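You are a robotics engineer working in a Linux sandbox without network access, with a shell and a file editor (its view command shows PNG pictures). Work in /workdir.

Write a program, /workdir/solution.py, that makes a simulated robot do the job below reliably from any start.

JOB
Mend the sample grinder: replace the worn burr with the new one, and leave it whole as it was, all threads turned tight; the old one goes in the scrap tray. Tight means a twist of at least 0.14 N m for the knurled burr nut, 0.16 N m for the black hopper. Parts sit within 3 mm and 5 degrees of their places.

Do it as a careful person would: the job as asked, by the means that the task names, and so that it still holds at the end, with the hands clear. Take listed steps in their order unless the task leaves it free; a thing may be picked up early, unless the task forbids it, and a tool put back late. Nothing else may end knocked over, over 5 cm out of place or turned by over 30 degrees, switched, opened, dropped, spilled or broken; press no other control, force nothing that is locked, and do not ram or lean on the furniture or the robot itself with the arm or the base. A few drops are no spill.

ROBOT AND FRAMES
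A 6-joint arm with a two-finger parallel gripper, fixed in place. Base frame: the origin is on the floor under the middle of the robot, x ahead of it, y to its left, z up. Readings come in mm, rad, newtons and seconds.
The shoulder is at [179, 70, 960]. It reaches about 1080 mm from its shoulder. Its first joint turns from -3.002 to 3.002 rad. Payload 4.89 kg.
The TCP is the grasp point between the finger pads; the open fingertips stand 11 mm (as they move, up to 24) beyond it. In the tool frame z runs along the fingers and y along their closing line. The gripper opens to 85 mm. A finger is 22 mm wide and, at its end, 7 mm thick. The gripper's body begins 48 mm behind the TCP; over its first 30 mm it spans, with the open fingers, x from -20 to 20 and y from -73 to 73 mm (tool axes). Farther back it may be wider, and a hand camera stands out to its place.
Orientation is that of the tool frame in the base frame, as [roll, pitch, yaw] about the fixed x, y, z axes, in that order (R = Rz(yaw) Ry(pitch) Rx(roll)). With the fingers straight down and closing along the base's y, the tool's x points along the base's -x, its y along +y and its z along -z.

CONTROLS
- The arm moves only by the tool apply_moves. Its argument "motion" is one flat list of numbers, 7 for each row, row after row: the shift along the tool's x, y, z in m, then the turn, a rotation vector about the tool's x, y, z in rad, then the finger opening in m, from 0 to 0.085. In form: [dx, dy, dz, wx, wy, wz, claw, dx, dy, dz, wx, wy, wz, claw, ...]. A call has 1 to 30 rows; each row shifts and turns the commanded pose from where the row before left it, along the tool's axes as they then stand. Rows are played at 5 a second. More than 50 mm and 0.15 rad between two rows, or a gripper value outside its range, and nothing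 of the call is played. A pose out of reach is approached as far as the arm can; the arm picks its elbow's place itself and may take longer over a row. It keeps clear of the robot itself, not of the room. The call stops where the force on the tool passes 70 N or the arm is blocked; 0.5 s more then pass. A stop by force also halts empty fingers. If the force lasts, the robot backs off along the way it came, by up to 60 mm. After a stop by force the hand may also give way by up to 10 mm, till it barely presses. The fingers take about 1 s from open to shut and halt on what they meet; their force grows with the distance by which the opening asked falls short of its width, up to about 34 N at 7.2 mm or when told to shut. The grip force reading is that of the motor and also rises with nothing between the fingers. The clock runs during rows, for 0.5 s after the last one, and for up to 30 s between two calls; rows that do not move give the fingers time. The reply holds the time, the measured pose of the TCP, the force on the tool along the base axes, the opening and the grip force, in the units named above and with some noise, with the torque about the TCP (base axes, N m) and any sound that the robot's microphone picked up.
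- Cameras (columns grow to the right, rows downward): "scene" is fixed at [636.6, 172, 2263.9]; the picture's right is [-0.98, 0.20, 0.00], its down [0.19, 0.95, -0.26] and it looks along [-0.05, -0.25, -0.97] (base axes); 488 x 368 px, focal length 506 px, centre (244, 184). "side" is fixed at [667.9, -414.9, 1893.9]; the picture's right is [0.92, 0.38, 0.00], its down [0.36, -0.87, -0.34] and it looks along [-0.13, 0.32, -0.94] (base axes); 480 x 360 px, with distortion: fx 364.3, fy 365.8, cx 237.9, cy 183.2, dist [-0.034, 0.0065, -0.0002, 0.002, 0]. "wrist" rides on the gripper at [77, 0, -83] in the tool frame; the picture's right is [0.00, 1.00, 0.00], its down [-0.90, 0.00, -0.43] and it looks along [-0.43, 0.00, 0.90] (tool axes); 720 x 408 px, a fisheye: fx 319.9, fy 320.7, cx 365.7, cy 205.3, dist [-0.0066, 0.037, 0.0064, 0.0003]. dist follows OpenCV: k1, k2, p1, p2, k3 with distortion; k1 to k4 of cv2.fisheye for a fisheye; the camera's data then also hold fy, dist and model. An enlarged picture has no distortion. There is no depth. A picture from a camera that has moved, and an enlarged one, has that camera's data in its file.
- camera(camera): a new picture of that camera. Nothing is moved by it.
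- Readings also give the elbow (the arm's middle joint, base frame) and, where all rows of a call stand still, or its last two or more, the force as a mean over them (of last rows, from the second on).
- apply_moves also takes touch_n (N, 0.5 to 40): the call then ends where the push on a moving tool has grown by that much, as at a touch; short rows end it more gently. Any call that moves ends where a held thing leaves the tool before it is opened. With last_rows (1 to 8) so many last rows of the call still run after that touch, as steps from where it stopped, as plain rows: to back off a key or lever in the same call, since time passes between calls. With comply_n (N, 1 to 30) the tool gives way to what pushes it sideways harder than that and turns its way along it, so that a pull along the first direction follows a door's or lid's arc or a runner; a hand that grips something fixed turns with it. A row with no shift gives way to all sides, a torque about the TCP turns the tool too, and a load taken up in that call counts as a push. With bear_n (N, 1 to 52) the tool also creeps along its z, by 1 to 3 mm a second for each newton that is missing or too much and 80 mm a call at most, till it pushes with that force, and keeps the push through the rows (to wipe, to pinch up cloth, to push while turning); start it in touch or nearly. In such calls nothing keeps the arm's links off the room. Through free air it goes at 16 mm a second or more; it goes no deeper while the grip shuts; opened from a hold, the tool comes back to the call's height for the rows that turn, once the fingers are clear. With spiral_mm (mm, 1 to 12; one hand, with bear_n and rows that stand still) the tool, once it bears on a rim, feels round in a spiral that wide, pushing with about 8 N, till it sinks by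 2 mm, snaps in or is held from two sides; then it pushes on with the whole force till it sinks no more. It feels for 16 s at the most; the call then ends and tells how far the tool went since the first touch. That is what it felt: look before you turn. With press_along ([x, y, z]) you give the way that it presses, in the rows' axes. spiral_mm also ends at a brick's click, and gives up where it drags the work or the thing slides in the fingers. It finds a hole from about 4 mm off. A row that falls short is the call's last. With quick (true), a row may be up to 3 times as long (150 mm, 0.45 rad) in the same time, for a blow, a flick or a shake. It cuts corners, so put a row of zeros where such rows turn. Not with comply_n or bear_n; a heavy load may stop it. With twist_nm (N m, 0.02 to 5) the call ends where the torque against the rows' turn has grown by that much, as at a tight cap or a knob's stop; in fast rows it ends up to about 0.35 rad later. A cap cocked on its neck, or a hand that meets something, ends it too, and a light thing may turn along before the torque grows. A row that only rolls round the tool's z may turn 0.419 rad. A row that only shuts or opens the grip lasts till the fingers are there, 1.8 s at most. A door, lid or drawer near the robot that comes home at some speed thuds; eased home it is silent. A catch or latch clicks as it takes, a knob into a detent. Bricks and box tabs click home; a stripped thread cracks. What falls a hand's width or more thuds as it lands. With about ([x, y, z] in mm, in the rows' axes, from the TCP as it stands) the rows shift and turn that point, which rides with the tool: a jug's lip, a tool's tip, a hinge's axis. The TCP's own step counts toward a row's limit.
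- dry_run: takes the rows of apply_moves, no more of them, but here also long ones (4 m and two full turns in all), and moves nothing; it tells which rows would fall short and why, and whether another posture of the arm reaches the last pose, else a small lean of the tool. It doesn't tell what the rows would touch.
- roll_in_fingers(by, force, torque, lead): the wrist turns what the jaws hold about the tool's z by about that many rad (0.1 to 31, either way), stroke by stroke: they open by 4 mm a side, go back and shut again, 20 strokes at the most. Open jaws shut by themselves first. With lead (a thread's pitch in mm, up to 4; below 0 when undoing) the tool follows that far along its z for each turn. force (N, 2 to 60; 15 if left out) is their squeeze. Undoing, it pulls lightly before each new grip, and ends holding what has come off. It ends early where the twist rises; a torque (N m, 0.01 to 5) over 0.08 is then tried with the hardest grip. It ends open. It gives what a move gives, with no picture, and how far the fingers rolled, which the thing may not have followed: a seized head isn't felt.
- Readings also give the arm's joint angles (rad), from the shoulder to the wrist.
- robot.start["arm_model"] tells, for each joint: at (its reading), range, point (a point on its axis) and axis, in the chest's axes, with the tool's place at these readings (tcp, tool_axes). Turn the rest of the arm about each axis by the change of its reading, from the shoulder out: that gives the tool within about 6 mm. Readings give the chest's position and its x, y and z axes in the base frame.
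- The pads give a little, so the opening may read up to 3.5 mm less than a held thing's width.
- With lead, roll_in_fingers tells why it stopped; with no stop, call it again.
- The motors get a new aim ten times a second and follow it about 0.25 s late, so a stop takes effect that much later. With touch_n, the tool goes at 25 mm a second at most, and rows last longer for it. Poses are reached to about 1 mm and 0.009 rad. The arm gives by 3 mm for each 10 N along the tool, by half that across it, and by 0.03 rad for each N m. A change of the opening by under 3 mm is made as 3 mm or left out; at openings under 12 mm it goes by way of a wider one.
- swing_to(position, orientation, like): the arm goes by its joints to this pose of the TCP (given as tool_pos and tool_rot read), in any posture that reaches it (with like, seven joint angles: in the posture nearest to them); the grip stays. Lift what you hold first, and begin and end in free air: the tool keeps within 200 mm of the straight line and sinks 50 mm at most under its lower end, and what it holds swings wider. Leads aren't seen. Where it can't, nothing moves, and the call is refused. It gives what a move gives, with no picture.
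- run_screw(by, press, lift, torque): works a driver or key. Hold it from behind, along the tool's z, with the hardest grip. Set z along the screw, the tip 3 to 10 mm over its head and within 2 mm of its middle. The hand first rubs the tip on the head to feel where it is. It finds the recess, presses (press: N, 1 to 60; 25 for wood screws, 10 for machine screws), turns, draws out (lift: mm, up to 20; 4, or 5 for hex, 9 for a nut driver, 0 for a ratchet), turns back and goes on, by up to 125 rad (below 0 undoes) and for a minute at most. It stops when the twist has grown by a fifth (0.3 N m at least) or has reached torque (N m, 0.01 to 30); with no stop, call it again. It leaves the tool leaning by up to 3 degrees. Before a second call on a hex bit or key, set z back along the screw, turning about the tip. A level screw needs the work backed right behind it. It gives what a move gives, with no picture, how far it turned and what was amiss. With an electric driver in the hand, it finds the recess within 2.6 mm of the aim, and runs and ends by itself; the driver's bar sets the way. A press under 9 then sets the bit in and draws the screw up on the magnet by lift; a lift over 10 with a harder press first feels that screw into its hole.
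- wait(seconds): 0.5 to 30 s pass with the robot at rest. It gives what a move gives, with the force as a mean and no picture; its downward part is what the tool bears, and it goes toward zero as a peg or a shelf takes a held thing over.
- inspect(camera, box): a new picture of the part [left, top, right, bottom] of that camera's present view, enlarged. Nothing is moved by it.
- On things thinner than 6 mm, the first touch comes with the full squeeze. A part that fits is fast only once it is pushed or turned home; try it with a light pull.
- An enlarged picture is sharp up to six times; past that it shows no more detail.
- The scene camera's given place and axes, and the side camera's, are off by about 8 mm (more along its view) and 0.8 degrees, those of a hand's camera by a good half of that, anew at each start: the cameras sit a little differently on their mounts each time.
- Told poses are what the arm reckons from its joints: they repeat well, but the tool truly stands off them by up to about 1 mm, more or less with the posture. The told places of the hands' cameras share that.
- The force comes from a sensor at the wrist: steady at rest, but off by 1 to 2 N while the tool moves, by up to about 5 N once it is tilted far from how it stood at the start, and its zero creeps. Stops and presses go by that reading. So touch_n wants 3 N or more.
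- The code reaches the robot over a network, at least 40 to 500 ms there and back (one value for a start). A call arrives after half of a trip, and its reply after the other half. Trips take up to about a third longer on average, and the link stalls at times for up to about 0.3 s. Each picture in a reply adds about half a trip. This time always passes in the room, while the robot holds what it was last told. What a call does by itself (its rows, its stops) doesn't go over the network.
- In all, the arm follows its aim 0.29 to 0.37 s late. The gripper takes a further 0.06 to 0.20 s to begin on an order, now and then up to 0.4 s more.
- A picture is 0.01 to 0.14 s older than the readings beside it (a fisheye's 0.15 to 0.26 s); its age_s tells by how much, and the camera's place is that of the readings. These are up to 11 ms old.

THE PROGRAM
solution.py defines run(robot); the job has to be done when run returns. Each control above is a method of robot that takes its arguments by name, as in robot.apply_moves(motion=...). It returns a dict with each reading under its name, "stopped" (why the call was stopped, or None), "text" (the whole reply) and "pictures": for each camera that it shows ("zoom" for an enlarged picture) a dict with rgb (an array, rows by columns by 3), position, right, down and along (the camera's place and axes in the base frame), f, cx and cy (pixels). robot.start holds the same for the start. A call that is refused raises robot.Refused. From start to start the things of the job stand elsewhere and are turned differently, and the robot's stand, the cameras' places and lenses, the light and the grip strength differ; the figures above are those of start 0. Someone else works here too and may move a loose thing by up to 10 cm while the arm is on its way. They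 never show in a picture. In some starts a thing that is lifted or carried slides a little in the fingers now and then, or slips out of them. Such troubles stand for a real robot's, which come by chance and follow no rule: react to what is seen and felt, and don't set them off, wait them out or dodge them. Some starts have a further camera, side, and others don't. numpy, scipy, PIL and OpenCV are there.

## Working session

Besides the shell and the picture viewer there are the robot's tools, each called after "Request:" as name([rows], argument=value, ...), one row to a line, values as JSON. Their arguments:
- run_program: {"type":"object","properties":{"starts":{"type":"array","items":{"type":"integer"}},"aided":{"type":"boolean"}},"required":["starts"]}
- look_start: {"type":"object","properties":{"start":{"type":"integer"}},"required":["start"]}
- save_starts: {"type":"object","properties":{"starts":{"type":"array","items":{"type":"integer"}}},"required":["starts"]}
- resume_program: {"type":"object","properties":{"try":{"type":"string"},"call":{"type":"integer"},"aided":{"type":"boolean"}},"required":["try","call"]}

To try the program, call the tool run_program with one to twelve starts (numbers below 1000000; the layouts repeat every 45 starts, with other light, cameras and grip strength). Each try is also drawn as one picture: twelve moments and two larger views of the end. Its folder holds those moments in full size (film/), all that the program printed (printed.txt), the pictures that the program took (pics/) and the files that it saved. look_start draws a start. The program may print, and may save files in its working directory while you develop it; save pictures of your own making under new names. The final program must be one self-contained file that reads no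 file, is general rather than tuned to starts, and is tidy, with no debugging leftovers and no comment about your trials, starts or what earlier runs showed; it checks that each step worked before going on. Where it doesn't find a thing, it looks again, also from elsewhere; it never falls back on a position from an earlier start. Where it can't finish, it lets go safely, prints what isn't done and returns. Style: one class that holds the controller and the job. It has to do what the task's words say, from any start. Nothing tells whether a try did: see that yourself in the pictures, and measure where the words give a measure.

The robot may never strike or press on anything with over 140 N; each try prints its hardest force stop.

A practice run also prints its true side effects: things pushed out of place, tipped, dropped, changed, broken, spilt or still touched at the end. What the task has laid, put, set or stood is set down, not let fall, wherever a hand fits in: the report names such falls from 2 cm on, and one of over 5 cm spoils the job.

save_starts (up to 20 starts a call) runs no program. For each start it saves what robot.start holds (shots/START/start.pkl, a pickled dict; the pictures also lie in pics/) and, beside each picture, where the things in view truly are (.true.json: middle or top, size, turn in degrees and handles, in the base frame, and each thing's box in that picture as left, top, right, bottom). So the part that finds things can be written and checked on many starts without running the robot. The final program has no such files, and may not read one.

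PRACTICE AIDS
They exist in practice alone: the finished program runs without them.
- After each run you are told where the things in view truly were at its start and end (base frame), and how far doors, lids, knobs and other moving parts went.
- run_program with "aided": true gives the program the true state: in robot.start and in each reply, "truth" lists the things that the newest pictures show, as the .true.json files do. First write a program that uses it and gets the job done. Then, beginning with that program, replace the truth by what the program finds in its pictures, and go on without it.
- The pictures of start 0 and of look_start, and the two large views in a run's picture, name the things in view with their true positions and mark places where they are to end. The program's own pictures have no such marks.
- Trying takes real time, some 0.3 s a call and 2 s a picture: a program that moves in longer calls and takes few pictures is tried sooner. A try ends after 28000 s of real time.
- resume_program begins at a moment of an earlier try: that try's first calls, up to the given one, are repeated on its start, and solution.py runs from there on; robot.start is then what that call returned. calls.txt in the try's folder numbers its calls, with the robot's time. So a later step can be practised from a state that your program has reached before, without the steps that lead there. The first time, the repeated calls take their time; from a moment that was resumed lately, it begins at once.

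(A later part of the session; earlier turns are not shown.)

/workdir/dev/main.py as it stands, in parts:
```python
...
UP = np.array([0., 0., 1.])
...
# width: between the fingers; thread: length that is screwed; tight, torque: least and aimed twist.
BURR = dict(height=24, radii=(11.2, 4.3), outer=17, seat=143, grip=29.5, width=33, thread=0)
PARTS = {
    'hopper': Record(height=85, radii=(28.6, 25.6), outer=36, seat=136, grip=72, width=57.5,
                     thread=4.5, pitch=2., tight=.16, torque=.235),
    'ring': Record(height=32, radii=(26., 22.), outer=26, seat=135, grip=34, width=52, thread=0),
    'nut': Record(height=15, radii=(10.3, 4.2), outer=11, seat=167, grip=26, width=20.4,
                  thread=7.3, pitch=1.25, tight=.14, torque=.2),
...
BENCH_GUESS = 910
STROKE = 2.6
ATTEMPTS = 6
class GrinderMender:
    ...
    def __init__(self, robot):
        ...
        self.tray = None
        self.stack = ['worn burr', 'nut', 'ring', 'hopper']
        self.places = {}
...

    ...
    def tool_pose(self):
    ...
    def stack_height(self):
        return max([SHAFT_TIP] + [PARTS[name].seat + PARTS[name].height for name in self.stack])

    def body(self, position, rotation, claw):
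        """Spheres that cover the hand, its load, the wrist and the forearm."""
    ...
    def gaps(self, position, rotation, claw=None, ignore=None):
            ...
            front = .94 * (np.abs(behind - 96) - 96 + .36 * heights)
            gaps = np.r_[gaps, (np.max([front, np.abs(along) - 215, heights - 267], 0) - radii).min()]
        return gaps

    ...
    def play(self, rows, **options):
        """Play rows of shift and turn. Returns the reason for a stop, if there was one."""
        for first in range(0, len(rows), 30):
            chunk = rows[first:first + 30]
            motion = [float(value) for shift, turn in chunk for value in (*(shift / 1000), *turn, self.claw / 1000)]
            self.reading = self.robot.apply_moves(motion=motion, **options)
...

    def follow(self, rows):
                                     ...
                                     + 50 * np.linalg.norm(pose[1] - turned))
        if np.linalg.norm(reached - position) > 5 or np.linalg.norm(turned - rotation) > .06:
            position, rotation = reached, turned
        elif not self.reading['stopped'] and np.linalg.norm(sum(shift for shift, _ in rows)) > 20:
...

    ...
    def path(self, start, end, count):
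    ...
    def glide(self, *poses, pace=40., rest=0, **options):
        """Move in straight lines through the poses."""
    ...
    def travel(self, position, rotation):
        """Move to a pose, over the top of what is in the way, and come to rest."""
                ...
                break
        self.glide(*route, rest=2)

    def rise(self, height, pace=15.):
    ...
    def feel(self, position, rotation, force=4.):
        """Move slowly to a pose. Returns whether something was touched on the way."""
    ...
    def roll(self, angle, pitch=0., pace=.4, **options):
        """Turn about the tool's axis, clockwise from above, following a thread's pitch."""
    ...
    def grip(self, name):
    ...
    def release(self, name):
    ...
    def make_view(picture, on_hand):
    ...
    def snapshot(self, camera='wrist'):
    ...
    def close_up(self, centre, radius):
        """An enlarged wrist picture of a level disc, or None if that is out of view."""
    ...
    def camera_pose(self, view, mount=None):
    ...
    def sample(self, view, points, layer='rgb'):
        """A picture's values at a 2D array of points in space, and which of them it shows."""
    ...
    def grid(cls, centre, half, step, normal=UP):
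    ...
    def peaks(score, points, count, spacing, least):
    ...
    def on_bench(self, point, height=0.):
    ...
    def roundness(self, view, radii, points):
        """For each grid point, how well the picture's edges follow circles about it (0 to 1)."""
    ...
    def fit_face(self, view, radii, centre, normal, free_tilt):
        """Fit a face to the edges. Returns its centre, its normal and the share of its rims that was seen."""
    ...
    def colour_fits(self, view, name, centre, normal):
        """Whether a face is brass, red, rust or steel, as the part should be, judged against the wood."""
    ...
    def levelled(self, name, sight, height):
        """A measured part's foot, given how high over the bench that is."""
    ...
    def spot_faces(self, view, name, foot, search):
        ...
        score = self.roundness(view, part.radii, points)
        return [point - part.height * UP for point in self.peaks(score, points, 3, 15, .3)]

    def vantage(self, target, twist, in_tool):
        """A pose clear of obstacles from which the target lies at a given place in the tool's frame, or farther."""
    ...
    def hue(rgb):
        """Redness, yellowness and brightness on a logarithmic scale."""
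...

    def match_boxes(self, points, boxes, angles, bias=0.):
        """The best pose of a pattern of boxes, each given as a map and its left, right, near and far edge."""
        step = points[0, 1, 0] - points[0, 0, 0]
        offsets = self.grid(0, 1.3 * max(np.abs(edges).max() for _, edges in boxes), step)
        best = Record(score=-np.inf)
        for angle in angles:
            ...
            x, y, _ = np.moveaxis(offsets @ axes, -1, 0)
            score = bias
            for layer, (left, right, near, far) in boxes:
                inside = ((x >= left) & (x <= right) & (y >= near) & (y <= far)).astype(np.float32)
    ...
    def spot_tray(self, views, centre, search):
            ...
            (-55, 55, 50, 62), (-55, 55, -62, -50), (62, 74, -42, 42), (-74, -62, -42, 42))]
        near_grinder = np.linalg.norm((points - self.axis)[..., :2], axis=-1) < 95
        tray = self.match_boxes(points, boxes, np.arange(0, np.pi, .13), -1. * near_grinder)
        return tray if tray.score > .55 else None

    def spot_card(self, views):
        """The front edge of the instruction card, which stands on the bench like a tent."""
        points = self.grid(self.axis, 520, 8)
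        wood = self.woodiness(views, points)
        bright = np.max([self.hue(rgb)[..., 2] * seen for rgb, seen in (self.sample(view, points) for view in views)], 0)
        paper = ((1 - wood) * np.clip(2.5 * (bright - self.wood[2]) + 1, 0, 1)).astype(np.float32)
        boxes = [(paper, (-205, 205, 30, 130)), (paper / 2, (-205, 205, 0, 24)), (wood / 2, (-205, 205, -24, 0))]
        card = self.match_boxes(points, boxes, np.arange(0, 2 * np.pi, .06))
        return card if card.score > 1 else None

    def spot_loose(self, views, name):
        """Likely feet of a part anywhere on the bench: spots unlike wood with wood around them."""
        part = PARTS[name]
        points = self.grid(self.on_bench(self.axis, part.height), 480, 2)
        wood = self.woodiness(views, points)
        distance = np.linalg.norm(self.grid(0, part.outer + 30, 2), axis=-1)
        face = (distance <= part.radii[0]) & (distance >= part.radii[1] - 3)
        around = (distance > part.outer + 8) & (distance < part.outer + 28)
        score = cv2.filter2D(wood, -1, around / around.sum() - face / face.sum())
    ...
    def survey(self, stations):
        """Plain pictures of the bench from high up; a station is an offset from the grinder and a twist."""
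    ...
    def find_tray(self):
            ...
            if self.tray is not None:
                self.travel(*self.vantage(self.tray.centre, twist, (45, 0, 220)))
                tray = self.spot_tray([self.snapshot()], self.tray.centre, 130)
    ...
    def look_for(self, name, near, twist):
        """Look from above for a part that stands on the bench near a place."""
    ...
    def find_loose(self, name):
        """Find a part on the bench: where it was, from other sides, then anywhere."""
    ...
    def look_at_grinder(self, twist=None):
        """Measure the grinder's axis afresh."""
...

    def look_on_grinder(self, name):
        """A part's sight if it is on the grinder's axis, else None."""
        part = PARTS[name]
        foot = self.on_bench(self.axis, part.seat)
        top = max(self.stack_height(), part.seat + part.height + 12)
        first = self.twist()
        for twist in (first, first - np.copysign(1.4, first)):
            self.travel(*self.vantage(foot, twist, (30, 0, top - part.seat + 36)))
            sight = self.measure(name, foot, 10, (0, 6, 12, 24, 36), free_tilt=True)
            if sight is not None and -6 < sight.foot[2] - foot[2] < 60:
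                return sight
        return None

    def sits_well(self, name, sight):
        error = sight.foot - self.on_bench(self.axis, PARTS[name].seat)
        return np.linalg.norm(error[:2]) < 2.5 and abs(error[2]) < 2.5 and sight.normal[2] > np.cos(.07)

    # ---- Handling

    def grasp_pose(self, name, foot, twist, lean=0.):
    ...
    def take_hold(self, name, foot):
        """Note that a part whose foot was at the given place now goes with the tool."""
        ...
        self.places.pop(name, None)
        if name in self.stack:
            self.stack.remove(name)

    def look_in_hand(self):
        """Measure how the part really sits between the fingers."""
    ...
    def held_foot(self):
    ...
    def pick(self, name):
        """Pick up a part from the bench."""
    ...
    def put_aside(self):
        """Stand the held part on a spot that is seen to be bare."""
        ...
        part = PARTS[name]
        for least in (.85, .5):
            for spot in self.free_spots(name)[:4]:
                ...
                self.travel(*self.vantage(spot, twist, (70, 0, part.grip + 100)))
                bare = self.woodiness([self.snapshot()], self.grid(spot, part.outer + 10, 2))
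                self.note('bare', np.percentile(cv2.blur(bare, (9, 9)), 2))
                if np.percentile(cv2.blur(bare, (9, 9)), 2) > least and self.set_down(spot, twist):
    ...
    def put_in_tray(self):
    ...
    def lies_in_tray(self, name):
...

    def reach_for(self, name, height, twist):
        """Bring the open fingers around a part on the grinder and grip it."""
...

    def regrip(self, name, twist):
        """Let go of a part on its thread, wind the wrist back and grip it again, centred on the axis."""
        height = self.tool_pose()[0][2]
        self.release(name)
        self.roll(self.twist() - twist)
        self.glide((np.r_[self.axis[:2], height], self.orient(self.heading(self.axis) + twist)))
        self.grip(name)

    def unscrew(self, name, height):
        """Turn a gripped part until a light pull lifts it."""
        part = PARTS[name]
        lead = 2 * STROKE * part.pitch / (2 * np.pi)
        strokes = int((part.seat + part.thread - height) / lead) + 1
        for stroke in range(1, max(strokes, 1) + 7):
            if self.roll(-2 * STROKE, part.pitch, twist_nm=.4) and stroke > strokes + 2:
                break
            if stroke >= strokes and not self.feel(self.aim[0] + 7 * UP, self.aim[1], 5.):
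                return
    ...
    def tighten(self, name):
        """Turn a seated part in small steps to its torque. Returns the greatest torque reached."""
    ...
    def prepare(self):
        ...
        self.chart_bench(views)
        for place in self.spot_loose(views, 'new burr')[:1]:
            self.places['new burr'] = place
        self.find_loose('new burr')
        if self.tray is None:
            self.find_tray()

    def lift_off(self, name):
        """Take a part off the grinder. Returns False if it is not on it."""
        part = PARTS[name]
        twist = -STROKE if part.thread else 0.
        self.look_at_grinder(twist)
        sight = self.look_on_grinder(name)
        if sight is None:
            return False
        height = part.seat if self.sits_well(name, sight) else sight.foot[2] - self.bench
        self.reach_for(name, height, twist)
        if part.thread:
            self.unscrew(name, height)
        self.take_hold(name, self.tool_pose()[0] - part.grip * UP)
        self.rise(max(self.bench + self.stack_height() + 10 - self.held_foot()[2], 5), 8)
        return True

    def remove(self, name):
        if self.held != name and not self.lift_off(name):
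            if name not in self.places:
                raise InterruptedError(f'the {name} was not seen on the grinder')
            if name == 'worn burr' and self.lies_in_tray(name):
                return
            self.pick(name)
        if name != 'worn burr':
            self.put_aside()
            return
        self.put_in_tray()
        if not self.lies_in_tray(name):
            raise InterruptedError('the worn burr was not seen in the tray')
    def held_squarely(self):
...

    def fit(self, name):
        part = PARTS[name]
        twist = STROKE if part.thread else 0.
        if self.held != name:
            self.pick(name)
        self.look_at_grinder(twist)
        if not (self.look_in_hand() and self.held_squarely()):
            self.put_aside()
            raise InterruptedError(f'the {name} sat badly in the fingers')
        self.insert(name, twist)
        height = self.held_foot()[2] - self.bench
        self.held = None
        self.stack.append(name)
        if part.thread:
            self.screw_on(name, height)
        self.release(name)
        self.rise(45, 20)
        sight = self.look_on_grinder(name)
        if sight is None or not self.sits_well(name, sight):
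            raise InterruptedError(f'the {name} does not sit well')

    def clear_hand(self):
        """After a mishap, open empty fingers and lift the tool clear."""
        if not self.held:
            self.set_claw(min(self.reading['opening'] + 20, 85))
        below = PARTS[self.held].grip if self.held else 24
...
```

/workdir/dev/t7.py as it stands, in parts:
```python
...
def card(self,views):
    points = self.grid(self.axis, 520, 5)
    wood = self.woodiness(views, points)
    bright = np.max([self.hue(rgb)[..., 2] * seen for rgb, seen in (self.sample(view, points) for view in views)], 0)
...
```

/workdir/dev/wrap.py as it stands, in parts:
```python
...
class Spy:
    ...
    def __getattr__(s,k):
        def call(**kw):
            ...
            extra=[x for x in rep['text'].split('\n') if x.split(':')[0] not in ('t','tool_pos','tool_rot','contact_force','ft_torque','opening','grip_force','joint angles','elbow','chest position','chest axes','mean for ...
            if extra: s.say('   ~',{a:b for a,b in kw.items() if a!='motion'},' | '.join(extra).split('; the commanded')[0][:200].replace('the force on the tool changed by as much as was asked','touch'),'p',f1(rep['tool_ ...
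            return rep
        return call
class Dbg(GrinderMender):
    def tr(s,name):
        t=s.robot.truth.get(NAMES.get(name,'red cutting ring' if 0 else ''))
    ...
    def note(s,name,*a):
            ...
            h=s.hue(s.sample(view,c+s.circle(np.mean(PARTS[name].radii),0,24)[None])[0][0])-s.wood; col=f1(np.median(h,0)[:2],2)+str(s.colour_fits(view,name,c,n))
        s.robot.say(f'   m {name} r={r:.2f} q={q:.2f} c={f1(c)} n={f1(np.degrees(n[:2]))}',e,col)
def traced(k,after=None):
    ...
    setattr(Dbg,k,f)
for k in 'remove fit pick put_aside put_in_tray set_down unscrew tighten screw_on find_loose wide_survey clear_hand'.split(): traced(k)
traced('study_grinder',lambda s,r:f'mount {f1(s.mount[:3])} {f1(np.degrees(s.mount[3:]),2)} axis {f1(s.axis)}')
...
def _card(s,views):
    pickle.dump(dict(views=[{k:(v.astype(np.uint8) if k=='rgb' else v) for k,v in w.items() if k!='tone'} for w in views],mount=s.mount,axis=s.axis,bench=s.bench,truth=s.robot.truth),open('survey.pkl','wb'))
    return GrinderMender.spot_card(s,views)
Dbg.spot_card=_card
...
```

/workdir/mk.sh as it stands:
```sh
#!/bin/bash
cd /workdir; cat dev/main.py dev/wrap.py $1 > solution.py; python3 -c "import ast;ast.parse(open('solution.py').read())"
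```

View /tmp/m.png

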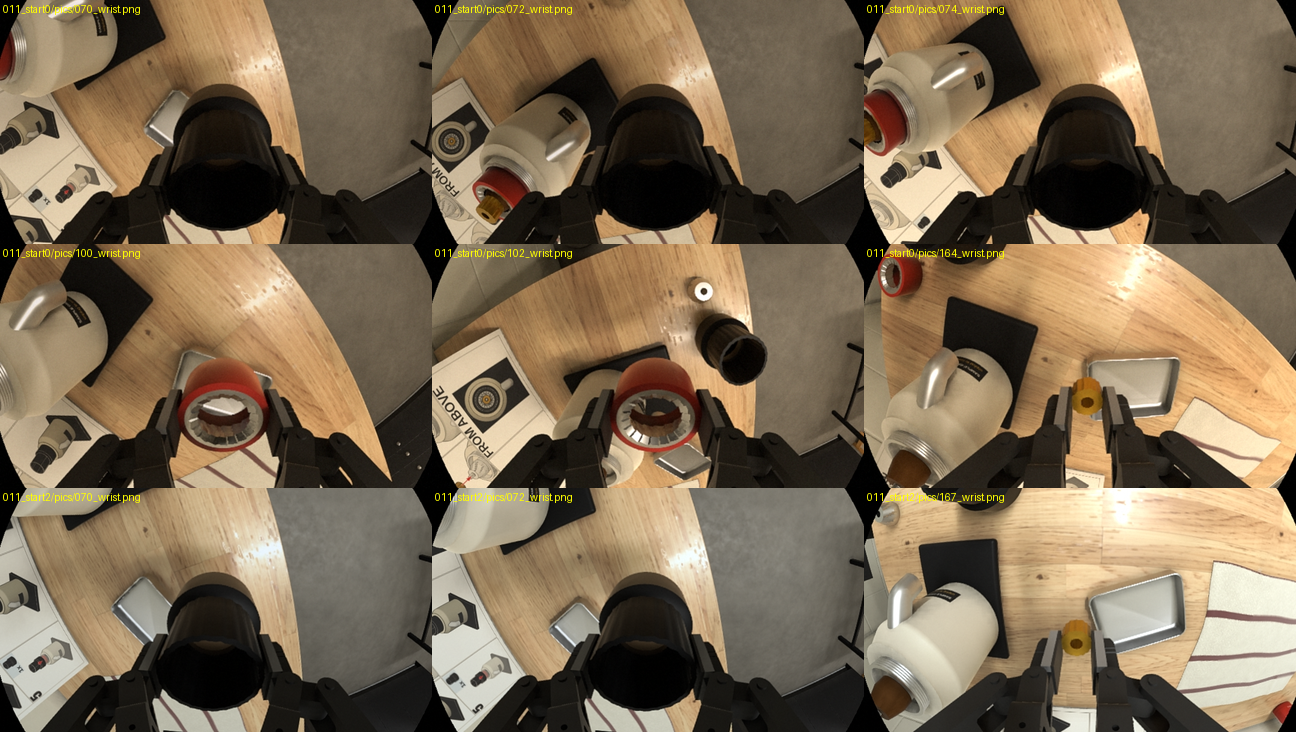

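```bash
cd /workdir && sed -n '/> fit new/,$p' runs/011_start15/log.txt | cut -c1-170 | head -42; for s in 1 5 15; do sed -n '/> remove hopper/,/> put_aside/p' runs/011_start$s/log.txt | cut -c1-170 | head -14; done; grep -h "m ring\|m hopper" runs/011_*/log.txt | cut -c13-150
```

```text
 167  292.6 > fit new burr
 167  292.6 > pick new burr
 167  292.6 > find_loose new burr
 170  294.9    m new burr r=0.43 q=0.60 c=(784.6 -255.1 939.5) n=(0.0 0.0) err(136.6 -151.1 5.5) truetilt 0 (-0.17 -0.25)True
 172  299.9    m new burr r=0.14 q=0.42 c=(781.6 -267.7 934.0) n=(0.0 0.0) err(133.6 -163.7 -0.0) truetilt 0 (-0.16 -0.19)True
 172  299.9 ! pick InterruptedError('the new burr is no longer where it was')
 172  299.9 ! fit InterruptedError('the new burr is no longer where it was')
 172  299.9 > clear_hand
 174  304.4 > fit new burr
 174  304.4 > pick new burr
 174  304.4 > find_loose new burr
 177  307.3    m new burr r=0.31 q=0.62 c=(757.8 -124.4 938.0) n=(0.0 0.0) err(109.8 -20.4 4.0) truetilt 0 (0.27 0.32)False
 178  307.3    m new burr r=0.09 q=0.34 c=(786.3 -387.2 943.8) n=(0.0 0.0) err(138.3 -283.2 9.8) truetilt 0 (-0.17 -0.21)True
 179  307.3    m new burr r=0.34 q=0.47 c=(729.4 -193.9 919.5) n=(0.0 0.0) err(81.4 -89.9 -14.5) truetilt 0 (-0.04 -0.05)False
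 182  311.9    m new burr r=0.59 q=0.91 c=(645.0 -166.3 909.2) n=(0.0 0.0) err(-3.0 -62.3 -24.8) truetilt 0 (0.09 0.89)False
 183  311.9    m new burr r=0.21 q=0.62 c=(785.7 -342.3 940.7) n=(0.0 0.0) err(137.7 -238.3 6.7) truetilt 0 (-0.16 -0.19)True
 184  311.9    m new burr r=0.35 q=0.43 c=(729.6 -193.3 911.4) n=(0.0 0.0) err(81.6 -89.3 -22.6) truetilt 0 (-0.04 -0.06)True
 187  318.9    m new burr r=0.58 q=1.00 c=(639.3 -172.0 903.4) n=(0.0 0.0) err(-8.7 -68.0 -30.6) truetilt 0 (0.09 0.92)False
 188  318.9    m new burr r=0.37 q=0.56 c=(732.4 -193.0 921.3) n=(0.0 0.0) err(84.4 -89.0 -12.7) truetilt 0 (-0.03 -0.01)False
 189  318.9    m new burr r=0.33 q=0.63 c=(756.2 -125.6 941.7) n=(0.0 0.0) err(108.2 -21.6 7.7) truetilt 0 (0.21 0.27)False
 189  318.9 > wide_survey
 200  337.1    m new burr r=0.69 q=0.96 c=(649.4 -171.7 905.1) n=(0.0 0.0) err(1.4 -67.7 -28.9) truetilt 0 (0.06 0.80)False
 201  337.1    m new burr r=0.94 q=0.97 c=(757.0 -109.8 940.1) n=(0.0 0.0) err(109.0 -5.8 6.1) truetilt 0 (0.22 0.27)False
 202  337.1    m new burr r=0.31 q=0.64 c=(749.3 -128.6 937.2) n=(0.0 0.0) err(101.3 -24.6 3.2) truetilt 0 (0.19 0.15)False
 205  341.6    m new burr r=0.59 q=0.96 c=(648.4 -166.4 908.3) n=(0.0 0.0) err(0.4 -62.4 -25.7) truetilt 0 (0.08 0.84)False
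 206  341.6    m new burr r=0.96 q=0.96 c=(757.3 -110.2 940.0) n=(0.0 0.0) err(109.3 -6.2 6.0) truetilt 0 (0.20 0.30)False
 207  341.6    m new burr r=0.89 q=0.99 c=(648.1 -103.9 935.9) n=(0.0 0.0) err(0.1 0.1 1.9) truetilt 0 (-0.17 -0.23)True
 209  345.4    m new burr r=0.84 q=0.99 c=(647.4 -103.8 934.7) n=(0.0 0.0) err(-0.6 0.2 0.7) truetilt 0 (-0.17 -0.21)True
 213  352.4 > look_at_grinder (0.0)
 215  356.3    m neck r=0.85 q=0.98 c=(772.9 -320.7 1056.6) n=(0.0 0.0) vs axis(0.2 -0.2 -0.4) (-0.19 -0.28)True
 215  356.3 < look_at_grinder axis (772.9 -320.7 910.3)
 215  356.3 > look_in_hand
 216  356.3    m new burr r=0.86 q=1.00 c=(818.3 -352.7 1133.0) n=(-4.8 2.5) err(-1.6 0.8 1.0) truetilt 6 (-0.18 -0.21)True
 216  356.3 < look_in_hand True foot (1.0 -0.7 28.6) n (-0.3 -0.3)
 216  356.3 > insert new burr (0.0)
 218  361.2    ~ {'touch_n': 4.0} stopped in row 12: touch p (773.7 -320.4 1096.4) F (-0.6 0.6 -1.6) op 32.4
 219  363.4    ~ {'touch_n': 4.0} stopped in row 8: touch p (773.5 -320.8 1083.9) F (-0.9 0.8 -2.0) op 32.4
 220  364.5    ~ {'touch_n': 4.0} stopped in row 3: touch p (773.6 -320.7 1083.5) F (-0.4 0.5 -2.2) op 32.4
 220  364.5 < insert foot-axis (-0.3 -0.3 144.7) F (-0.4 0.5 -2.2) aimerr (-0.1 -0.2 -0.1)
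 224  368.7    m new burr r=0.43 q=0.63 c=(758.8 -308.5 1120.9) n=(9.2 -3.3) err(-17.2 13.2 44.1) truetilt 0 (-0.15 -0.20)True
 224  368.7 ! fit InterruptedError('the new burr does not sit well')
 224  368.7 > clear_hand
  44   79.8 > remove hopper
  44   79.8 > look_at_grinder (-2.6)
  46   86.0    m nut r=0.93 q=1.00 c=(657.8 -402.7 1092.6) n=(0.0 0.0) err(-0.2 -0.7 1.1) truetilt 0 (-0.02 0.58)True
  46   86.0 < look_at_grinder axis (657.8 -402.7 910.0)
  48   88.5    m hopper r=0.77 q=0.97 c=(657.9 -402.7 1131.8) n=(-0.0 -0.4) err(-0.0 -0.4 1.3) truetilt 0 (-0.17 -0.27)True
  51   98.3 > unscrew hopper (136.0)
  52  102.6    roll -5.2 p-axis (0.2 0.9 210.9) F (-1.0 2.9 0.6) Tz -0.03 op 56.4 gf 33.1
  57  115.5    roll -5.2 p-axis (0.3 -0.0 213.4) F (0.3 0.4 2.4) Tz -0.04 op 56.9 gf 32.3
  62  128.5    roll -5.2 p-axis (0.3 -0.0 214.9) F (-0.7 0.6 -0.4) Tz -0.02 op 57.1 gf 33.1
  64  132.4 > put_aside
  33   51.0 > remove hopper
  33   51.0 > look_at_grinder (-2.6)
  35   56.9    m nut r=0.94 q=1.00 c=(696.8 -332.5 1093.1) n=(0.0 0.0) err(-0.2 -0.5 1.6) truetilt 0 (0.05 0.80)True
  35   56.9 < look_at_grinder axis (696.8 -332.5 911.4)
  37   58.7    m hopper r=0.77 q=0.97 c=(697.1 -332.6 1132.6) n=(-0.1 -0.6) err(0.2 -0.1 2.1) truetilt 0 (-0.16 -0.28)True
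  40   67.3 > unscrew hopper (136.0)
  41   71.4    roll -5.2 p-axis (0.0 -0.1 210.6) F (0.5 -0.2 -0.5) Tz -0.02 op 57.9 gf 39.0
  46   83.4    roll -5.2 p-axis (-0.2 -0.2 212.7) F (-0.1 -0.1 0.0) Tz -0.02 op 57.9 gf 38.6
  51   95.2    roll -5.2 p-axis (-0.1 -0.2 214.0) F (1.1 -0.1 0.3) Tz 0.0 op 57.6 gf 39.2
  53   98.8 > put_aside
  33   44.6 > remove hopper
  33   44.6 > look_at_grinder (-2.6)
  35   50.0    m nut r=0.94 q=1.00 c=(772.8 -320.2 1092.2) n=(0.0 0.0) err(-1.2 0.8 0.7) truetilt 0 (0.01 0.71)True
  35   50.0 < look_at_grinder axis (772.8 -320.2 910.3)
  37   51.5    m hopper r=0.78 q=0.98 c=(772.9 -320.4 1131.6) n=(0.1 -0.6) err(-1.2 1.0 1.1) truetilt 0 (-0.17 -0.28)True
  40   59.2 > unscrew hopper (136.0)
  41   63.1    roll -5.2 p-axis (-0.0 0.3 209.6) F (2.3 0.9 2.8) Tz -0.04 op 58.0 gf 23.8
  46   73.6    roll -5.2 p-axis (0.2 0.1 210.9) F (0.3 0.2 0.5) Tz 0.01 op 58.0 gf 24.3
  51   84.5    roll -5.2 p-axis (0.2 -0.1 211.2) F (-0.3 0.0 -0.2) Tz 0.01 op 58.0 gf 23.4
  53   87.6 > put_aside
   m hopper r=0.78 q=0.98 c=(605.6 -262.2 1131.9) n=(0.0 -0.5) err(0.6 0.2 1.5) truetilt 0 (-0.15 -0.27)True
   m hopper r=0.60 q=0.90 c=(560.0 -82.8 1029.3) n=(1.6 -2.1) err(1.8 0.7 0.8) truetilt 0 (-0.07 -0.14)True
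   m ring r=0.97 q=0.97 c=(605.4 -261.5 1077.3) n=(-0.0 0.1) err(0.4 0.4 0.3) truetilt 0 (0.85 -0.11)True
   m ring r=0.90 q=0.99 c=(462.9 -153.5 974.6) n=(-0.2 0.1) err(1.0 0.4 0.6) truetilt 0 (0.84 -0.10)True
   m hopper r=0.77 q=0.97 c=(657.9 -402.7 1131.8) n=(-0.0 -0.4) err(-0.0 -0.4 1.3) truetilt 0 (-0.17 -0.27)True
   m hopper r=0.63 q=0.84 c=(617.1 -208.8 1027.5) n=(-2.4 -1.8) err(-3.1 2.5 3.0) truetilt 0 (-0.11 -0.18)True
   m ring r=0.97 q=0.97 c=(657.8 -402.1 1077.4) n=(0.2 0.2) err(-0.3 -0.1 0.4) truetilt 0 (0.87 -0.12)True
   m ring r=0.88 q=0.99 c=(477.8 -306.4 976.1) n=(0.0 0.1) err(-0.3 0.6 1.1) truetilt 0 (0.77 -0.12)True
   m hopper r=0.75 q=0.98 c=(598.6 -388.5 1131.8) n=(-0.1 0.2) err(0.7 0.4 1.3) truetilt 0 (-0.17 -0.26)True
   m hopper r=0.64 q=0.86 c=(631.8 -171.9 1027.8) n=(2.7 1.3) err(-4.2 0.2 3.4) truetilt 0 (-0.15 -0.22)True
   m ring r=0.97 q=0.98 c=(598.1 -388.6 1077.2) n=(-0.1 -0.1) err(0.2 0.4 0.2) truetilt 0 (0.87 -0.10)True
   m ring r=0.89 q=0.98 c=(513.7 -171.8 973.0) n=(0.0 -0.1) err(-0.3 1.2 0.0) truetilt 0 (0.78 -0.11)True
   m hopper r=0.78 q=0.98 c=(772.9 -320.4 1131.6) n=(0.1 -0.6) err(-1.2 1.0 1.1) truetilt 0 (-0.17 -0.28)True
   m hopper r=0.74 q=0.96 c=(567.9 -260.2 1028.2) n=(-0.3 0.0) err(-0.9 0.8 0.7) truetilt 0 (-0.16 -0.23)True
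   m ring r=0.97 q=0.98 c=(772.9 -320.5 1077.5) n=(0.0 -0.1) err(-1.1 0.5 0.5) truetilt 0 (0.86 -0.14)True
   m ring r=0.78 q=0.98 c=(556.1 -128.4 971.4) n=(-0.9 0.4) err(-0.7 -0.5 0.4) truetilt 1 (0.81 -0.10)True
   m hopper r=0.79 q=0.97 c=(669.5 -247.3 1131.2) n=(0.2 -0.3) err(-0.6 -0.1 0.7) truetilt 0 (-0.17 -0.26)True
   m hopper r=0.71 q=0.98 c=(728.9 -79.5 1026.9) n=(-0.1 -0.5) err(-0.0 -0.2 0.4) truetilt 0 (-0.15 -0.22)True
   m ring r=0.97 q=0.98 c=(669.5 -247.3 1077.4) n=(0.1 -0.1) err(-0.6 -0.3 0.4) truetilt 0 (0.85 -0.10)True
   m ring r=0.88 q=0.99 c=(549.1 -367.8 973.0) n=(0.1 -0.2) err(0.0 -0.7 0.0) truetilt 0 (0.83 -0.11)True
   m hopper r=0.77 q=0.97 c=(568.2 -242.2 1132.5) n=(-0.2 0.3) err(0.3 -0.5 2.0) truetilt 0 (-0.14 -0.26)True
   m hopper r=0.66 q=0.94 c=(413.2 -135.7 1029.2) n=(-0.1 -0.2) err(0.3 -0.5 0.7) truetilt 0 (-0.14 -0.22)True
   m ring r=0.97 q=0.99 c=(568.6 -242.4 1077.7) n=(0.2 -0.0) err(0.6 -0.4 0.7) truetilt 0 (0.87 -0.12)True
   m ring r=0.89 q=0.98 c=(520.1 -74.5 974.8) n=(0.2 0.1) err(0.1 -0.6 0.8) truetilt 0 (0.80 -0.08)True
   m hopper r=0.77 q=0.97 c=(697.1 -332.6 1132.6) n=(-0.1 -0.6) err(0.2 -0.1 2.1) truetilt 0 (-0.16 -0.28)True
   m hopper r=0.59 q=0.95 c=(565.4 -188.9 1026.2) n=(-0.4 -0.1) err(-0.3 -0.8 0.7) truetilt 0 (-0.14 -0.24)True
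   m ring r=0.97 q=0.98 c=(697.2 -332.6 1078.1) n=(0.1 0.1) err(0.2 -0.6 1.1) truetilt 0 (0.83 -0.15)True
   m ring r=0.90 q=0.99 c=(505.9 -392.7 974.7) n=(-0.0 0.1) err(-0.1 -0.7 0.7) truetilt 0 (0.92 -0.08)True
   m hopper r=0.77 q=0.97 c=(784.8 -339.3 1129.6) n=(0.5 -0.3) err(-0.5 -0.1 -0.9) truetilt 0 (-0.18 -0.27)True
   m hopper r=0.78 q=0.98 c=(581.9 -411.9 1027.6) n=(0.1 -0.2) err(-0.2 0.2 -0.9) truetilt 0 (-0.15 -0.20)True
   m ring r=0.96 q=0.98 c=(785.0 -339.2 1076.1) n=(0.1 -0.1) err(0.0 -0.2 -0.9) truetilt 0 (0.83 -0.12)True
   m ring r=0.88 q=0.99 c=(473.9 -291.5 973.2) n=(-0.1 0.3) err(1.0 -0.6 -1.8) truetilt 0 (0.79 -0.13)True
```

```bash
cd /workdir && grep -h "stopped in" runs/00*/printed.txt | sed 's/.*stopped in/stopped in/' | cut -c1-260 | sed 's/row [0-9]*/row N/' | sort | uniq -c | sort -rn | head
```

```text
     14 stopped in row N: the force on the tool changed by as much as was asked; the commanded pose now lies on the row's line, as far along as the tool got
      3 stopped in row N: the force on the tool changed by as much as was ask
      2 stopped in row N: the torque grew by the amount asked; the commanded 
      1 stopped in row N: the force on the tool changed by as much as was aske
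```

```bash
cd /workdir && cat > dev/t8.py <<'E'
from t6 import *
import json
def pic(g,f):
    c=json.load(open(f+'.json')); c={k:(np.array(x) if isinstance(x,list) else x) for k,x in c.items()}
    c['rgb']=cv2.imread(f+'.png')[...,::-1].copy(); return g.make_view(c,True)
if __name__=='__main__':
  for s,ids in ((2,(180,216)),(9,(238,274)),(3,(208,220,222,266)),(0,(179,189,199,210))):
    _,g,V,T=load(f'runs/011_start{s}/survey.pkl')
    for i in ids:
        v=pic(g,f'runs/011_start{s}/pics/{i:03d}_zoom'); out=[]
        for radii,h in (((11.2,4.3),167),((11.2,),167),((4.3,),167),((16.5,),143),((2.8,),178),((4,),176.8),((15.5,),143)):
            c=g.on_bench(g.axis,h); P=g.grid(c,20,.3); r=g.roundness(v,radii,P)*(np.linalg.norm(P-c,axis=-1)<2.5)
            out.append(round(float(r.max()),2))
        c=g.on_bench(g.axis,167); ce,n,q=g.fit_face(v,(11.2,4.3),c,UP,False)
        print(s,i,out,ce-c,round(q,2))
E
python3 dev/t8.py
```

```text
2 180 [0.68, 0.83, 0.55, 0.63, 0.77, 0.69, 0.52] [ 0.29 -0.14 -0.2 ] 0.83
2 216 [0.44, 0.65, 0.23, 0.55, 0.69, 0.57, 0.52] [-0.05 -0.04  3.11] 0.77
9 238 [0.68, 0.82, 0.56, 0.56, 0.78, 0.7, 0.5] [ 0.38 -0.35 -1.08] 0.85
9 274 [0.39, 0.58, 0.43, 0.46, 0.51, 0.34, 0.44] [ 0.74 -0.41 -0.65] 0.8
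3 208 [0.69, 0.83, 0.61, 0.6, 0.77, 0.62, 0.5] [-0.59  0.72  0.7 ] 0.82
3 220 [0.26, 0.3, 0.22, 0.8, 0.67, 0.45, 0.65] [-1.1   0.58  6.79] 0.55
3 222 [0.23, 0.24, 0.28, 0.71, 0.72, 0.51, 0.42] [0.4  1.35 5.93] 0.52
3 266 [0.25, 0.33, 0.26, 0.81, 0.67, 0.47, 0.64] [-1.22  1.13  7.29] 0.55
0 179 [0.69, 0.83, 0.57, 0.6, 0.83, 0.67, 0.52] [-0.15 -0.09  0.35] 0.89
0 189 [0.67, 0.83, 0.58, 0.62, 0.81, 0.68, 0.52] [-0.25 -0.07  0.55] 0.85
0 199 [0.67, 0.8, 0.56, 0.64, 0.8, 0.69, 0.51] [0.12 0.2  0.79] 0.82
0 210 [0.68, 0.8, 0.56, 0.63, 0.8, 0.71, 0.52] [ 0.16  0.01 -0.04] 0.87
```

```bash
cd /workdir && cp dev/main.py dev/main_v1.py && python3 - <<'E'
import re
s=open('dev/main.py').read()
def rep(a,b,n=1):
    global s
    assert s.count(a)>=1,(a,s.count(a))
    if n: assert s.count(a)==n,(a,s.count(a))
    s=s.replace(a,b)
def method(name,body):
    """replace a whole method"""
    global s
    m=re.search(r'    def '+name+r'\(.*?(?=\n\n    (def |@|# ----)|\n\n\ndef run)',s,re.S); assert m,name
    s=s[:m.start()]+body.strip('\n')+s[m.end():]
rep("grip=29.5","grip=27.5")
rep("STROKE = 2.6","STROKE = 2.75")
rep("self.stack = ['worn burr', 'nut', 'ring', 'hopper']","self.stack = {name: PARTS[name].seat for name in ('worn burr', 'nut', 'ring', 'hopper')}")
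rep("[PARTS[name].seat + PARTS[name].height for name in self.stack]","[height + PARTS[name].height for name, height in self.stack.items()]")
rep("""        if name in self.stack:
            self.stack.remove(name)
""","""        self.stack.pop(name, None)
""")
rep("""        for first in range(0, len(rows), 30):
            chunk = rows[first:first + 30]
""","""        shifts, turns = zip(*rows)
        rows = list(zip(np.diff(np.cumsum([np.zeros(3), *shifts], 0).round(1), axis=0), turns))
        for first in range(0, len(rows), 30):
            chunk = rows[first:first + 30]
""")
rep("""        if np.linalg.norm(reached - position) > 5 or np.linalg.norm(turned - rotation) > .06:
""","""        if (np.linalg.norm(reached - position) > 5 or np.linalg.norm(turned - rotation) > .06
                or 'now the measured one' in self.reading['text']):
""")
rep("self.glide(*route, rest=2)","self.glide(*route, pace=25. if self.held else 40., rest=2)")
method('measure','''
    def measure(self, name, foot, search=8., lifts=(0,), normals=(UP,), free_tilt=False, on_shaft=False):
        """Measure a part near a guess in an enlarged picture. Returns None if it is not there."""
        part = PARTS[name]
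        radius = part.radii[0]
        radii = (radius,) if on_shaft else part.radii
        guess = foot + part.height * normals[0]
        view = self.close_up(guess, radius + max(search, 6) + 2)
        if view is None:
            return None
        origin = self.camera_pose(view)[0]
        options = []
        for normal in normals:
            for lift in lifts:
                middle = guess + (origin - guess) * lift / (origin - guess)[2]
                points = self.grid(middle, radius + search + 2, .4 + .004 * radius, normal)
                score = self.roundness(view, radii, points) * (np.linalg.norm(points - middle, axis=-1) <= search)
                options.append((score.max(), points[np.unravel_index(score.argmax(), score.shape)], normal))
        roundness, centre, normal = max(options, key=lambda option: option[0])
        centre, normal, quality = self.fit_face(view, radii, centre, normal, free_tilt)
        self.note(name, roundness, quality, view, centre, normal)
        if roundness < .45 or quality < .7 or not self.colour_fits(view, name, centre, normal):
            return None
        return Record(foot=centre - part.height * normal, normal=normal, centre=centre, view=view, origin=origin)
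''')
rep("self.peaks(score, points, 3, 15, .3)","self.peaks(score, points, 3, 15, .45)")
method('woodiness','''
    def woodiness(self, views, points, glare=0.):
        """How much each point looks like bare bench in at least one of the views (0 to 1)."""
        best = 0
        for view in views:
            rgb, seen = self.sample(view, points)
            red, yellow, bright = np.moveaxis(self.hue(rgb) - self.wood, -1, 0)
            paleness = np.maximum(-(red + yellow) - glare * np.clip(2.5 * bright + .25, 0, 1), red + yellow)
            unlike = np.linalg.norm([np.maximum(paleness, 0) / .27, (red - yellow) / .25, np.minimum(bright + .7, 0) / .45], axis=0)
            best = np.maximum(best, np.clip(1.5 - unlike, 0, 1) * seen)
        return best.astype(np.float32)
''')
rep("def match_boxes(self, points, boxes, angles, bias=0.):","def match_boxes(self, points, boxes, angles, allowed):")
rep('''each given as a map and its left, right, near and far edge."""''','''each given as a map and its left, right, near and far edge.

        allowed tells from the place of the grinder in the pattern's axes whether a pose is possible.
        """''')
rep("            score = bias\n","            score = allowed(*np.moveaxis((self.axis - points) @ axes, -1, 0)[:2]) - 1.\n")
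rep("""        near_grinder = np.linalg.norm((points - self.axis)[..., :2], axis=-1) < 95
        tray = self.match_boxes(points, boxes, np.arange(0, np.pi, .13), -1. * near_grinder)
""","""        tray = self.match_boxes(points, boxes, np.arange(0, np.pi, .13), lambda x, y: np.hypot(x, y) > 95)
""")
method('spot_card','''
    def spot_card(self, views):
        """The front edge of the instruction card, which stands like a tent and faces the grinder."""
        points = self.grid(self.axis, 480, 6)
        wood = self.woodiness(views, points)
        bright = np.max([self.hue(rgb)[..., 2] * seen for rgb, seen in (self.sample(view, points) for view in views)], 0)
        paper = ((1 - wood) * np.clip(2.5 * (bright - self.wood[2]) + 1.5, 0, 1)).astype(np.float32)
        boxes = [(wood, (-205, 205, -20, 0)), (paper, (-205, 205, 0, 20)), (paper / 2, (-205, 205, 20, 100)),
                 (-paper / 6, (-245, -215, 0, 20)), (-paper / 6, (215, 245, 0, 20))]
        card = self.match_boxes(points, boxes, np.arange(0, 2 * np.pi, .04), lambda x, y: (abs(x) < 260) & (y < -50))
        return card if card.score > 1.2 else None
''')
method('spot_loose','''
    def spot_loose(self, views, name):
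        """Likely feet of a part anywhere on the bench: where two views show its face at the same place."""
        part = PARTS[name]
        points = self.grid(self.on_bench(self.axis, part.height), 480, 1.3)
        score = np.sort([self.roundness(view, part.radii, points) for view in views], 0)[-2:].mean(0)
        return [self.on_bench(point) for point in self.peaks(score, points, 4, 30, .45)]
''')
rep("np.abs(along) - 215","np.abs(along) - 225")
method('look_on_grinder','''
    def look_on_grinder(self, name):
        """The height of a part's foot if it is on the grinder's axis, else None; and whether it is home."""
        part = PARTS[name]
        foot = self.on_bench(self.axis, part.seat)
        top = max(self.stack_height(), part.seat + part.height + 12)
        wide, on_shaft = part.outer > 20, 'burr' in name
        first, height = self.twist(), None
        for twist in (first, first - np.copysign(1.4, first)):
            self.travel(*self.vantage(foot, twist, (30, 0, top - part.seat + 36)))
            sight = self.measure(name, foot, 2.5, free_tilt=wide, on_shaft=on_shaft)
            if (sight is not None and abs(sight.foot[2] - foot[2]) < (2.7 if wide else 6) and sight.normal[2] > np.cos(.06)
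                    and np.linalg.norm((self.levelled(name, sight, part.seat) - foot)[:2]) < 2):
                return part.seat, True
            sight = self.measure(name, foot, 10, (0, 6, 12, 24, 36), free_tilt=wide, on_shaft=on_shaft)
            if sight is not None and -6 < sight.foot[2] - foot[2] < 60:
                height = max(sight.foot[2] - self.bench, part.seat)
        return height, False
''')
s=re.sub(r'    def sits_well\(.*?\n\n    # ---- Handling','    # ---- Handling',s,flags=re.S)
rep("""                bare = self.woodiness([self.snapshot()], self.grid(spot, part.outer + 10, 2))
""","""                bare = self.woodiness([self.snapshot()], self.grid(spot, part.outer + 10, 2), glare=.4)
""")
rep("for least in (.85, .5):","for least in (.6, .2):")
rep("self.travel(*self.vantage(self.tray.centre, twist, (45, 0, 220)))","self.travel(*self.vantage(self.tray.centre, twist, (70, 0, 150)))")
method('regrip','''
    def regrip(self, name, twist):
        """Let go of a part on its thread, wind the wrist back and grip it again, centred on the axis."""
        self.release(name)
        self.roll(self.twist() - twist)
        self.glide(self.grasp_pose(name, self.on_bench(self.axis, self.stack[name]), twist))
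        self.grip(name)

    def turn(self, name, angle, pace=.4, **options):
        """Turn a gripped part on its thread and keep track of its height. Returns the reason for a stop."""
        part = PARTS[name]
        before = self.twist()
        stopped = self.roll(angle, part.pitch, pace, **options)
        height = self.stack[name] + (self.twist() - before) * part.pitch / (2 * np.pi)
        self.stack[name] = np.clip(height, part.seat - 1, part.seat + part.thread + 1)
        return stopped
''')
method('reach_for','''
    def reach_for(self, name, twist):
        """Bring the open fingers around a part on the grinder and grip it."""
        part = PARTS[name]
        position, rotation = self.grasp_pose(name, self.on_bench(self.axis, self.stack[name]), twist)
        self.claw = part.width + 18
        self.travel(self.on_bench(position, self.stack_height() + 34), rotation)
        if self.feel(position, rotation, 5.) and self.aim[0][2] > position[2] + 3:
            raise InterruptedError(f'the fingers met something on their way to the {name}')
        self.grip(name)
''')
method('unscrew','''
    def unscrew(self, name):
        """Turn a gripped part until a light pull lifts it."""
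        part = PARTS[name]
        for _ in range(int(part.thread / part.pitch * np.pi / STROKE) + 7):
            self.turn(name, -2 * STROKE, twist_nm=.45)
            if self.stack[name] > part.seat + part.thread and not self.feel(self.aim[0] + 7 * UP, self.aim[1], 5.):
                return
            self.regrip(name, -STROKE)
        raise InterruptedError(f'the {name} does not come off')
''')
method('screw_on','''
    def screw_on(self, name):
        """Run a gripped part down its thread and tighten it."""
        part = PARTS[name]
        for _ in range(int(part.thread / part.pitch * np.pi / STROKE) + 6):
            near = self.stack[name] - part.seat < part.pitch + 1
            if self.turn(name, self.twist() + STROKE, .15 if near else .35, twist_nm=.08):
                self.note('stop at', self.stack[name] - part.seat)
                if self.stack[name] - part.seat > 2.5:
                    self.regrip(name, 1.)
                    if self.turn(name, 1., .08, twist_nm=.1):
                        raise InterruptedError(f'the {name} binds before it is home')
                elif self.tighten(name) > part.tight + .02:
                    return
            self.regrip(name, STROKE)
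        raise InterruptedError(f'the {name} does not come tight')
''')
method('lift_off','''
    def lift_off(self, name):
        """Take a part off the grinder."""
        part = PARTS[name]
        twist = -STROKE if part.thread else 0.
        self.look_at_grinder(twist)
        self.reach_for(name, twist)
        if part.thread:
            self.unscrew(name)
        self.take_hold(name, self.tool_pose()[0] - part.grip * UP)
        self.rise(max(self.bench + self.stack_height() + 10 - self.held_foot()[2], 5), 8)

    def fetch(self, name):
        """Get a part into the hand from wherever it is."""
        if name in self.places and np.linalg.norm((self.places[name] - self.axis)[:2]) < 60:
            self.look_at_grinder()
            height, _ = self.look_on_grinder(name)
            if height is not None:
                self.stack[name] = height
                del self.places[name]
        if name in self.stack:
            self.lift_off(name)
        elif self.held != name:
            self.pick(name)
''')
method('remove','''
    def remove(self, name):
        if name == 'worn burr' and name in self.places and self.lies_in_tray(name):
            return
        self.fetch(name)
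        if name != 'worn burr':
            self.put_aside()
            return
        self.put_in_tray()
        if not self.lies_in_tray(name):
            raise InterruptedError('the worn burr was not seen in the tray')
''')
method('fit','''
    def fit(self, name):
        part = PARTS[name]
        twist = STROKE if part.thread else 0.
        self.fetch(name)
        self.look_at_grinder(twist)
        if not (self.look_in_hand() and self.held_squarely()):
            self.put_aside()
            raise InterruptedError(f'the {name} sat badly in the fingers')
        self.insert(name, twist)
        self.stack[name] = self.held_foot()[2] - self.bench
        self.held = None
        if part.thread:
            self.screw_on(name)
        self.release(name)
        self.rise(45, 20)
        height, home = self.look_on_grinder(name)
        if height is None:
            del self.stack[name]
            self.places[name] = self.axis
        else:
            self.stack[name] = height
        if not home:
            raise InterruptedError(f'the {name} does not sit well')
''')
rep("""        for place in self.spot_loose(views, 'new burr')[:1]:
            self.places['new burr'] = place
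        self.find_loose('new burr')
""","""        if not any(self.look_for('new burr', place, 0.) for place in self.spot_loose(views, 'new burr')):
            self.find_loose('new burr')
""")
open('dev/main.py','w').write(s)
w=open('dev/wrap.py').read()
w=w.replace("if extra: s.say","extra=[x for x in extra if not x.startswith('stops so far')]\n            if extra: s.say")
w=w.replace("""        s.robot.say(f'   m {name}""","""        s.meas.append(dict(n=s.robot.n,name=name,r=r,q=q,c=c,normal=n,pos=view['position'],f=view['f'],cx=view['cx'],truth=t,held=s.held,pose=s.tool_pose(),mount=s.mount,axis=s.axis,bench=s.bench,wood=s.wood)); pickle.dump(s.meas,open('meas.pkl','wb'))
        s.robot.say(f'   m {name}""").replace("class Dbg(GrinderMender):","class Dbg(GrinderMender):\n    meas=[]")
open('dev/wrap.py','w').write(w)
E
./mk.sh && python3 - <<'E'
import sys; sys.path.insert(0,'/workdir/dev')
from t7 import *
for s,g,V,T in sets():
    t0=time.time(); c=g.spot_card(V); t=g.spot_tray(V,g.axis,420); b=g.spot_loose(V,'new burr')
    print(s,round(float(c.score),2),(c.centre+96*c.axes[:,1]-T['grinder leaflet']['centre'])[:2],(t.centre-T['scrap']['top'])[:2],round(float(t.score),2),(b[0]-T['new burr']['centre'])[:2],round(time.time()-t0,1))
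E
```

```text
0 1.97 [7.17 1.55] [ 7.57 -1.61] 0.93 [0.97 0.49] 3.2
1 1.99 [ 1.39 -3.24] [ 4.79 -1.4 ] 0.96 [-0.11 -0.7 ] 3.1
12 1.79 [ 6.  -3.5] [ 3.24 -0.52] 0.89 [0.64 1.28] 2.8
15 1.93 [2.71 0.78] [0.94 1.76] 0.97 [0.14 0.86] 3.0
2 1.95 [ 7.69 -4.14] [ 5.6  -1.32] 0.84 [-0.2   0.58] 3.0
3 1.9 [-0.06 -3.21] [ 1.33 -2.38] 0.92 [-0.97  0.22] 2.8
5 1.95 [ 0.78 -3.93] [ 3.11 -4.51] 0.85 [ 0.51 -1.21] 3.1
9 1.99 [0.54 1.88] [-1.06 -2.28] 0.97 [ 0.74 -0.08] 3.1
1 1.92 [-4.9  -3.37] [12.49 -1.53] 0.84 [ 0.89 -0.83] 2.8
3 1.9 [8.04 2.55] [ 9.27 -2.47] 0.76 [0.27 0.13] 2.8
6 1.95 [3.02 1.5 ] [-0.42  1.03] 0.94 [ 0.28 -0.17] 2.6
8 1.98 [ 3.41 -4.4 ] [-1.51 -0.42] 0.91 [ 0.89 -1.62] 2.8
12 1.8 [14.14  2.43] [7.21 3.4 ] 0.83 [-0.69  1.2 ] 2.8
14 1.95 [14.68  3.19] [ 1.25 -3.27] 0.74 [-0.55  0.63] 2.9
17 1.94 [8.31 1.03] [ 0.71 -1.13] 0.98 [-0.39 -0.73] 2.9
19 2.01 [-3.57  0.61] [ 6.34 -4.57] 0.96 [-0.66 -0.27] 3.0
```

```bash
cd /workdir && sed -i 's/np.clip(height, part.seat - 1, part.seat + part.thread + 1)/np.clip(height, part.seat, part.seat + part.thread + .5)/' dev/main.py && ./mk.sh
```

```text
(no output)
```

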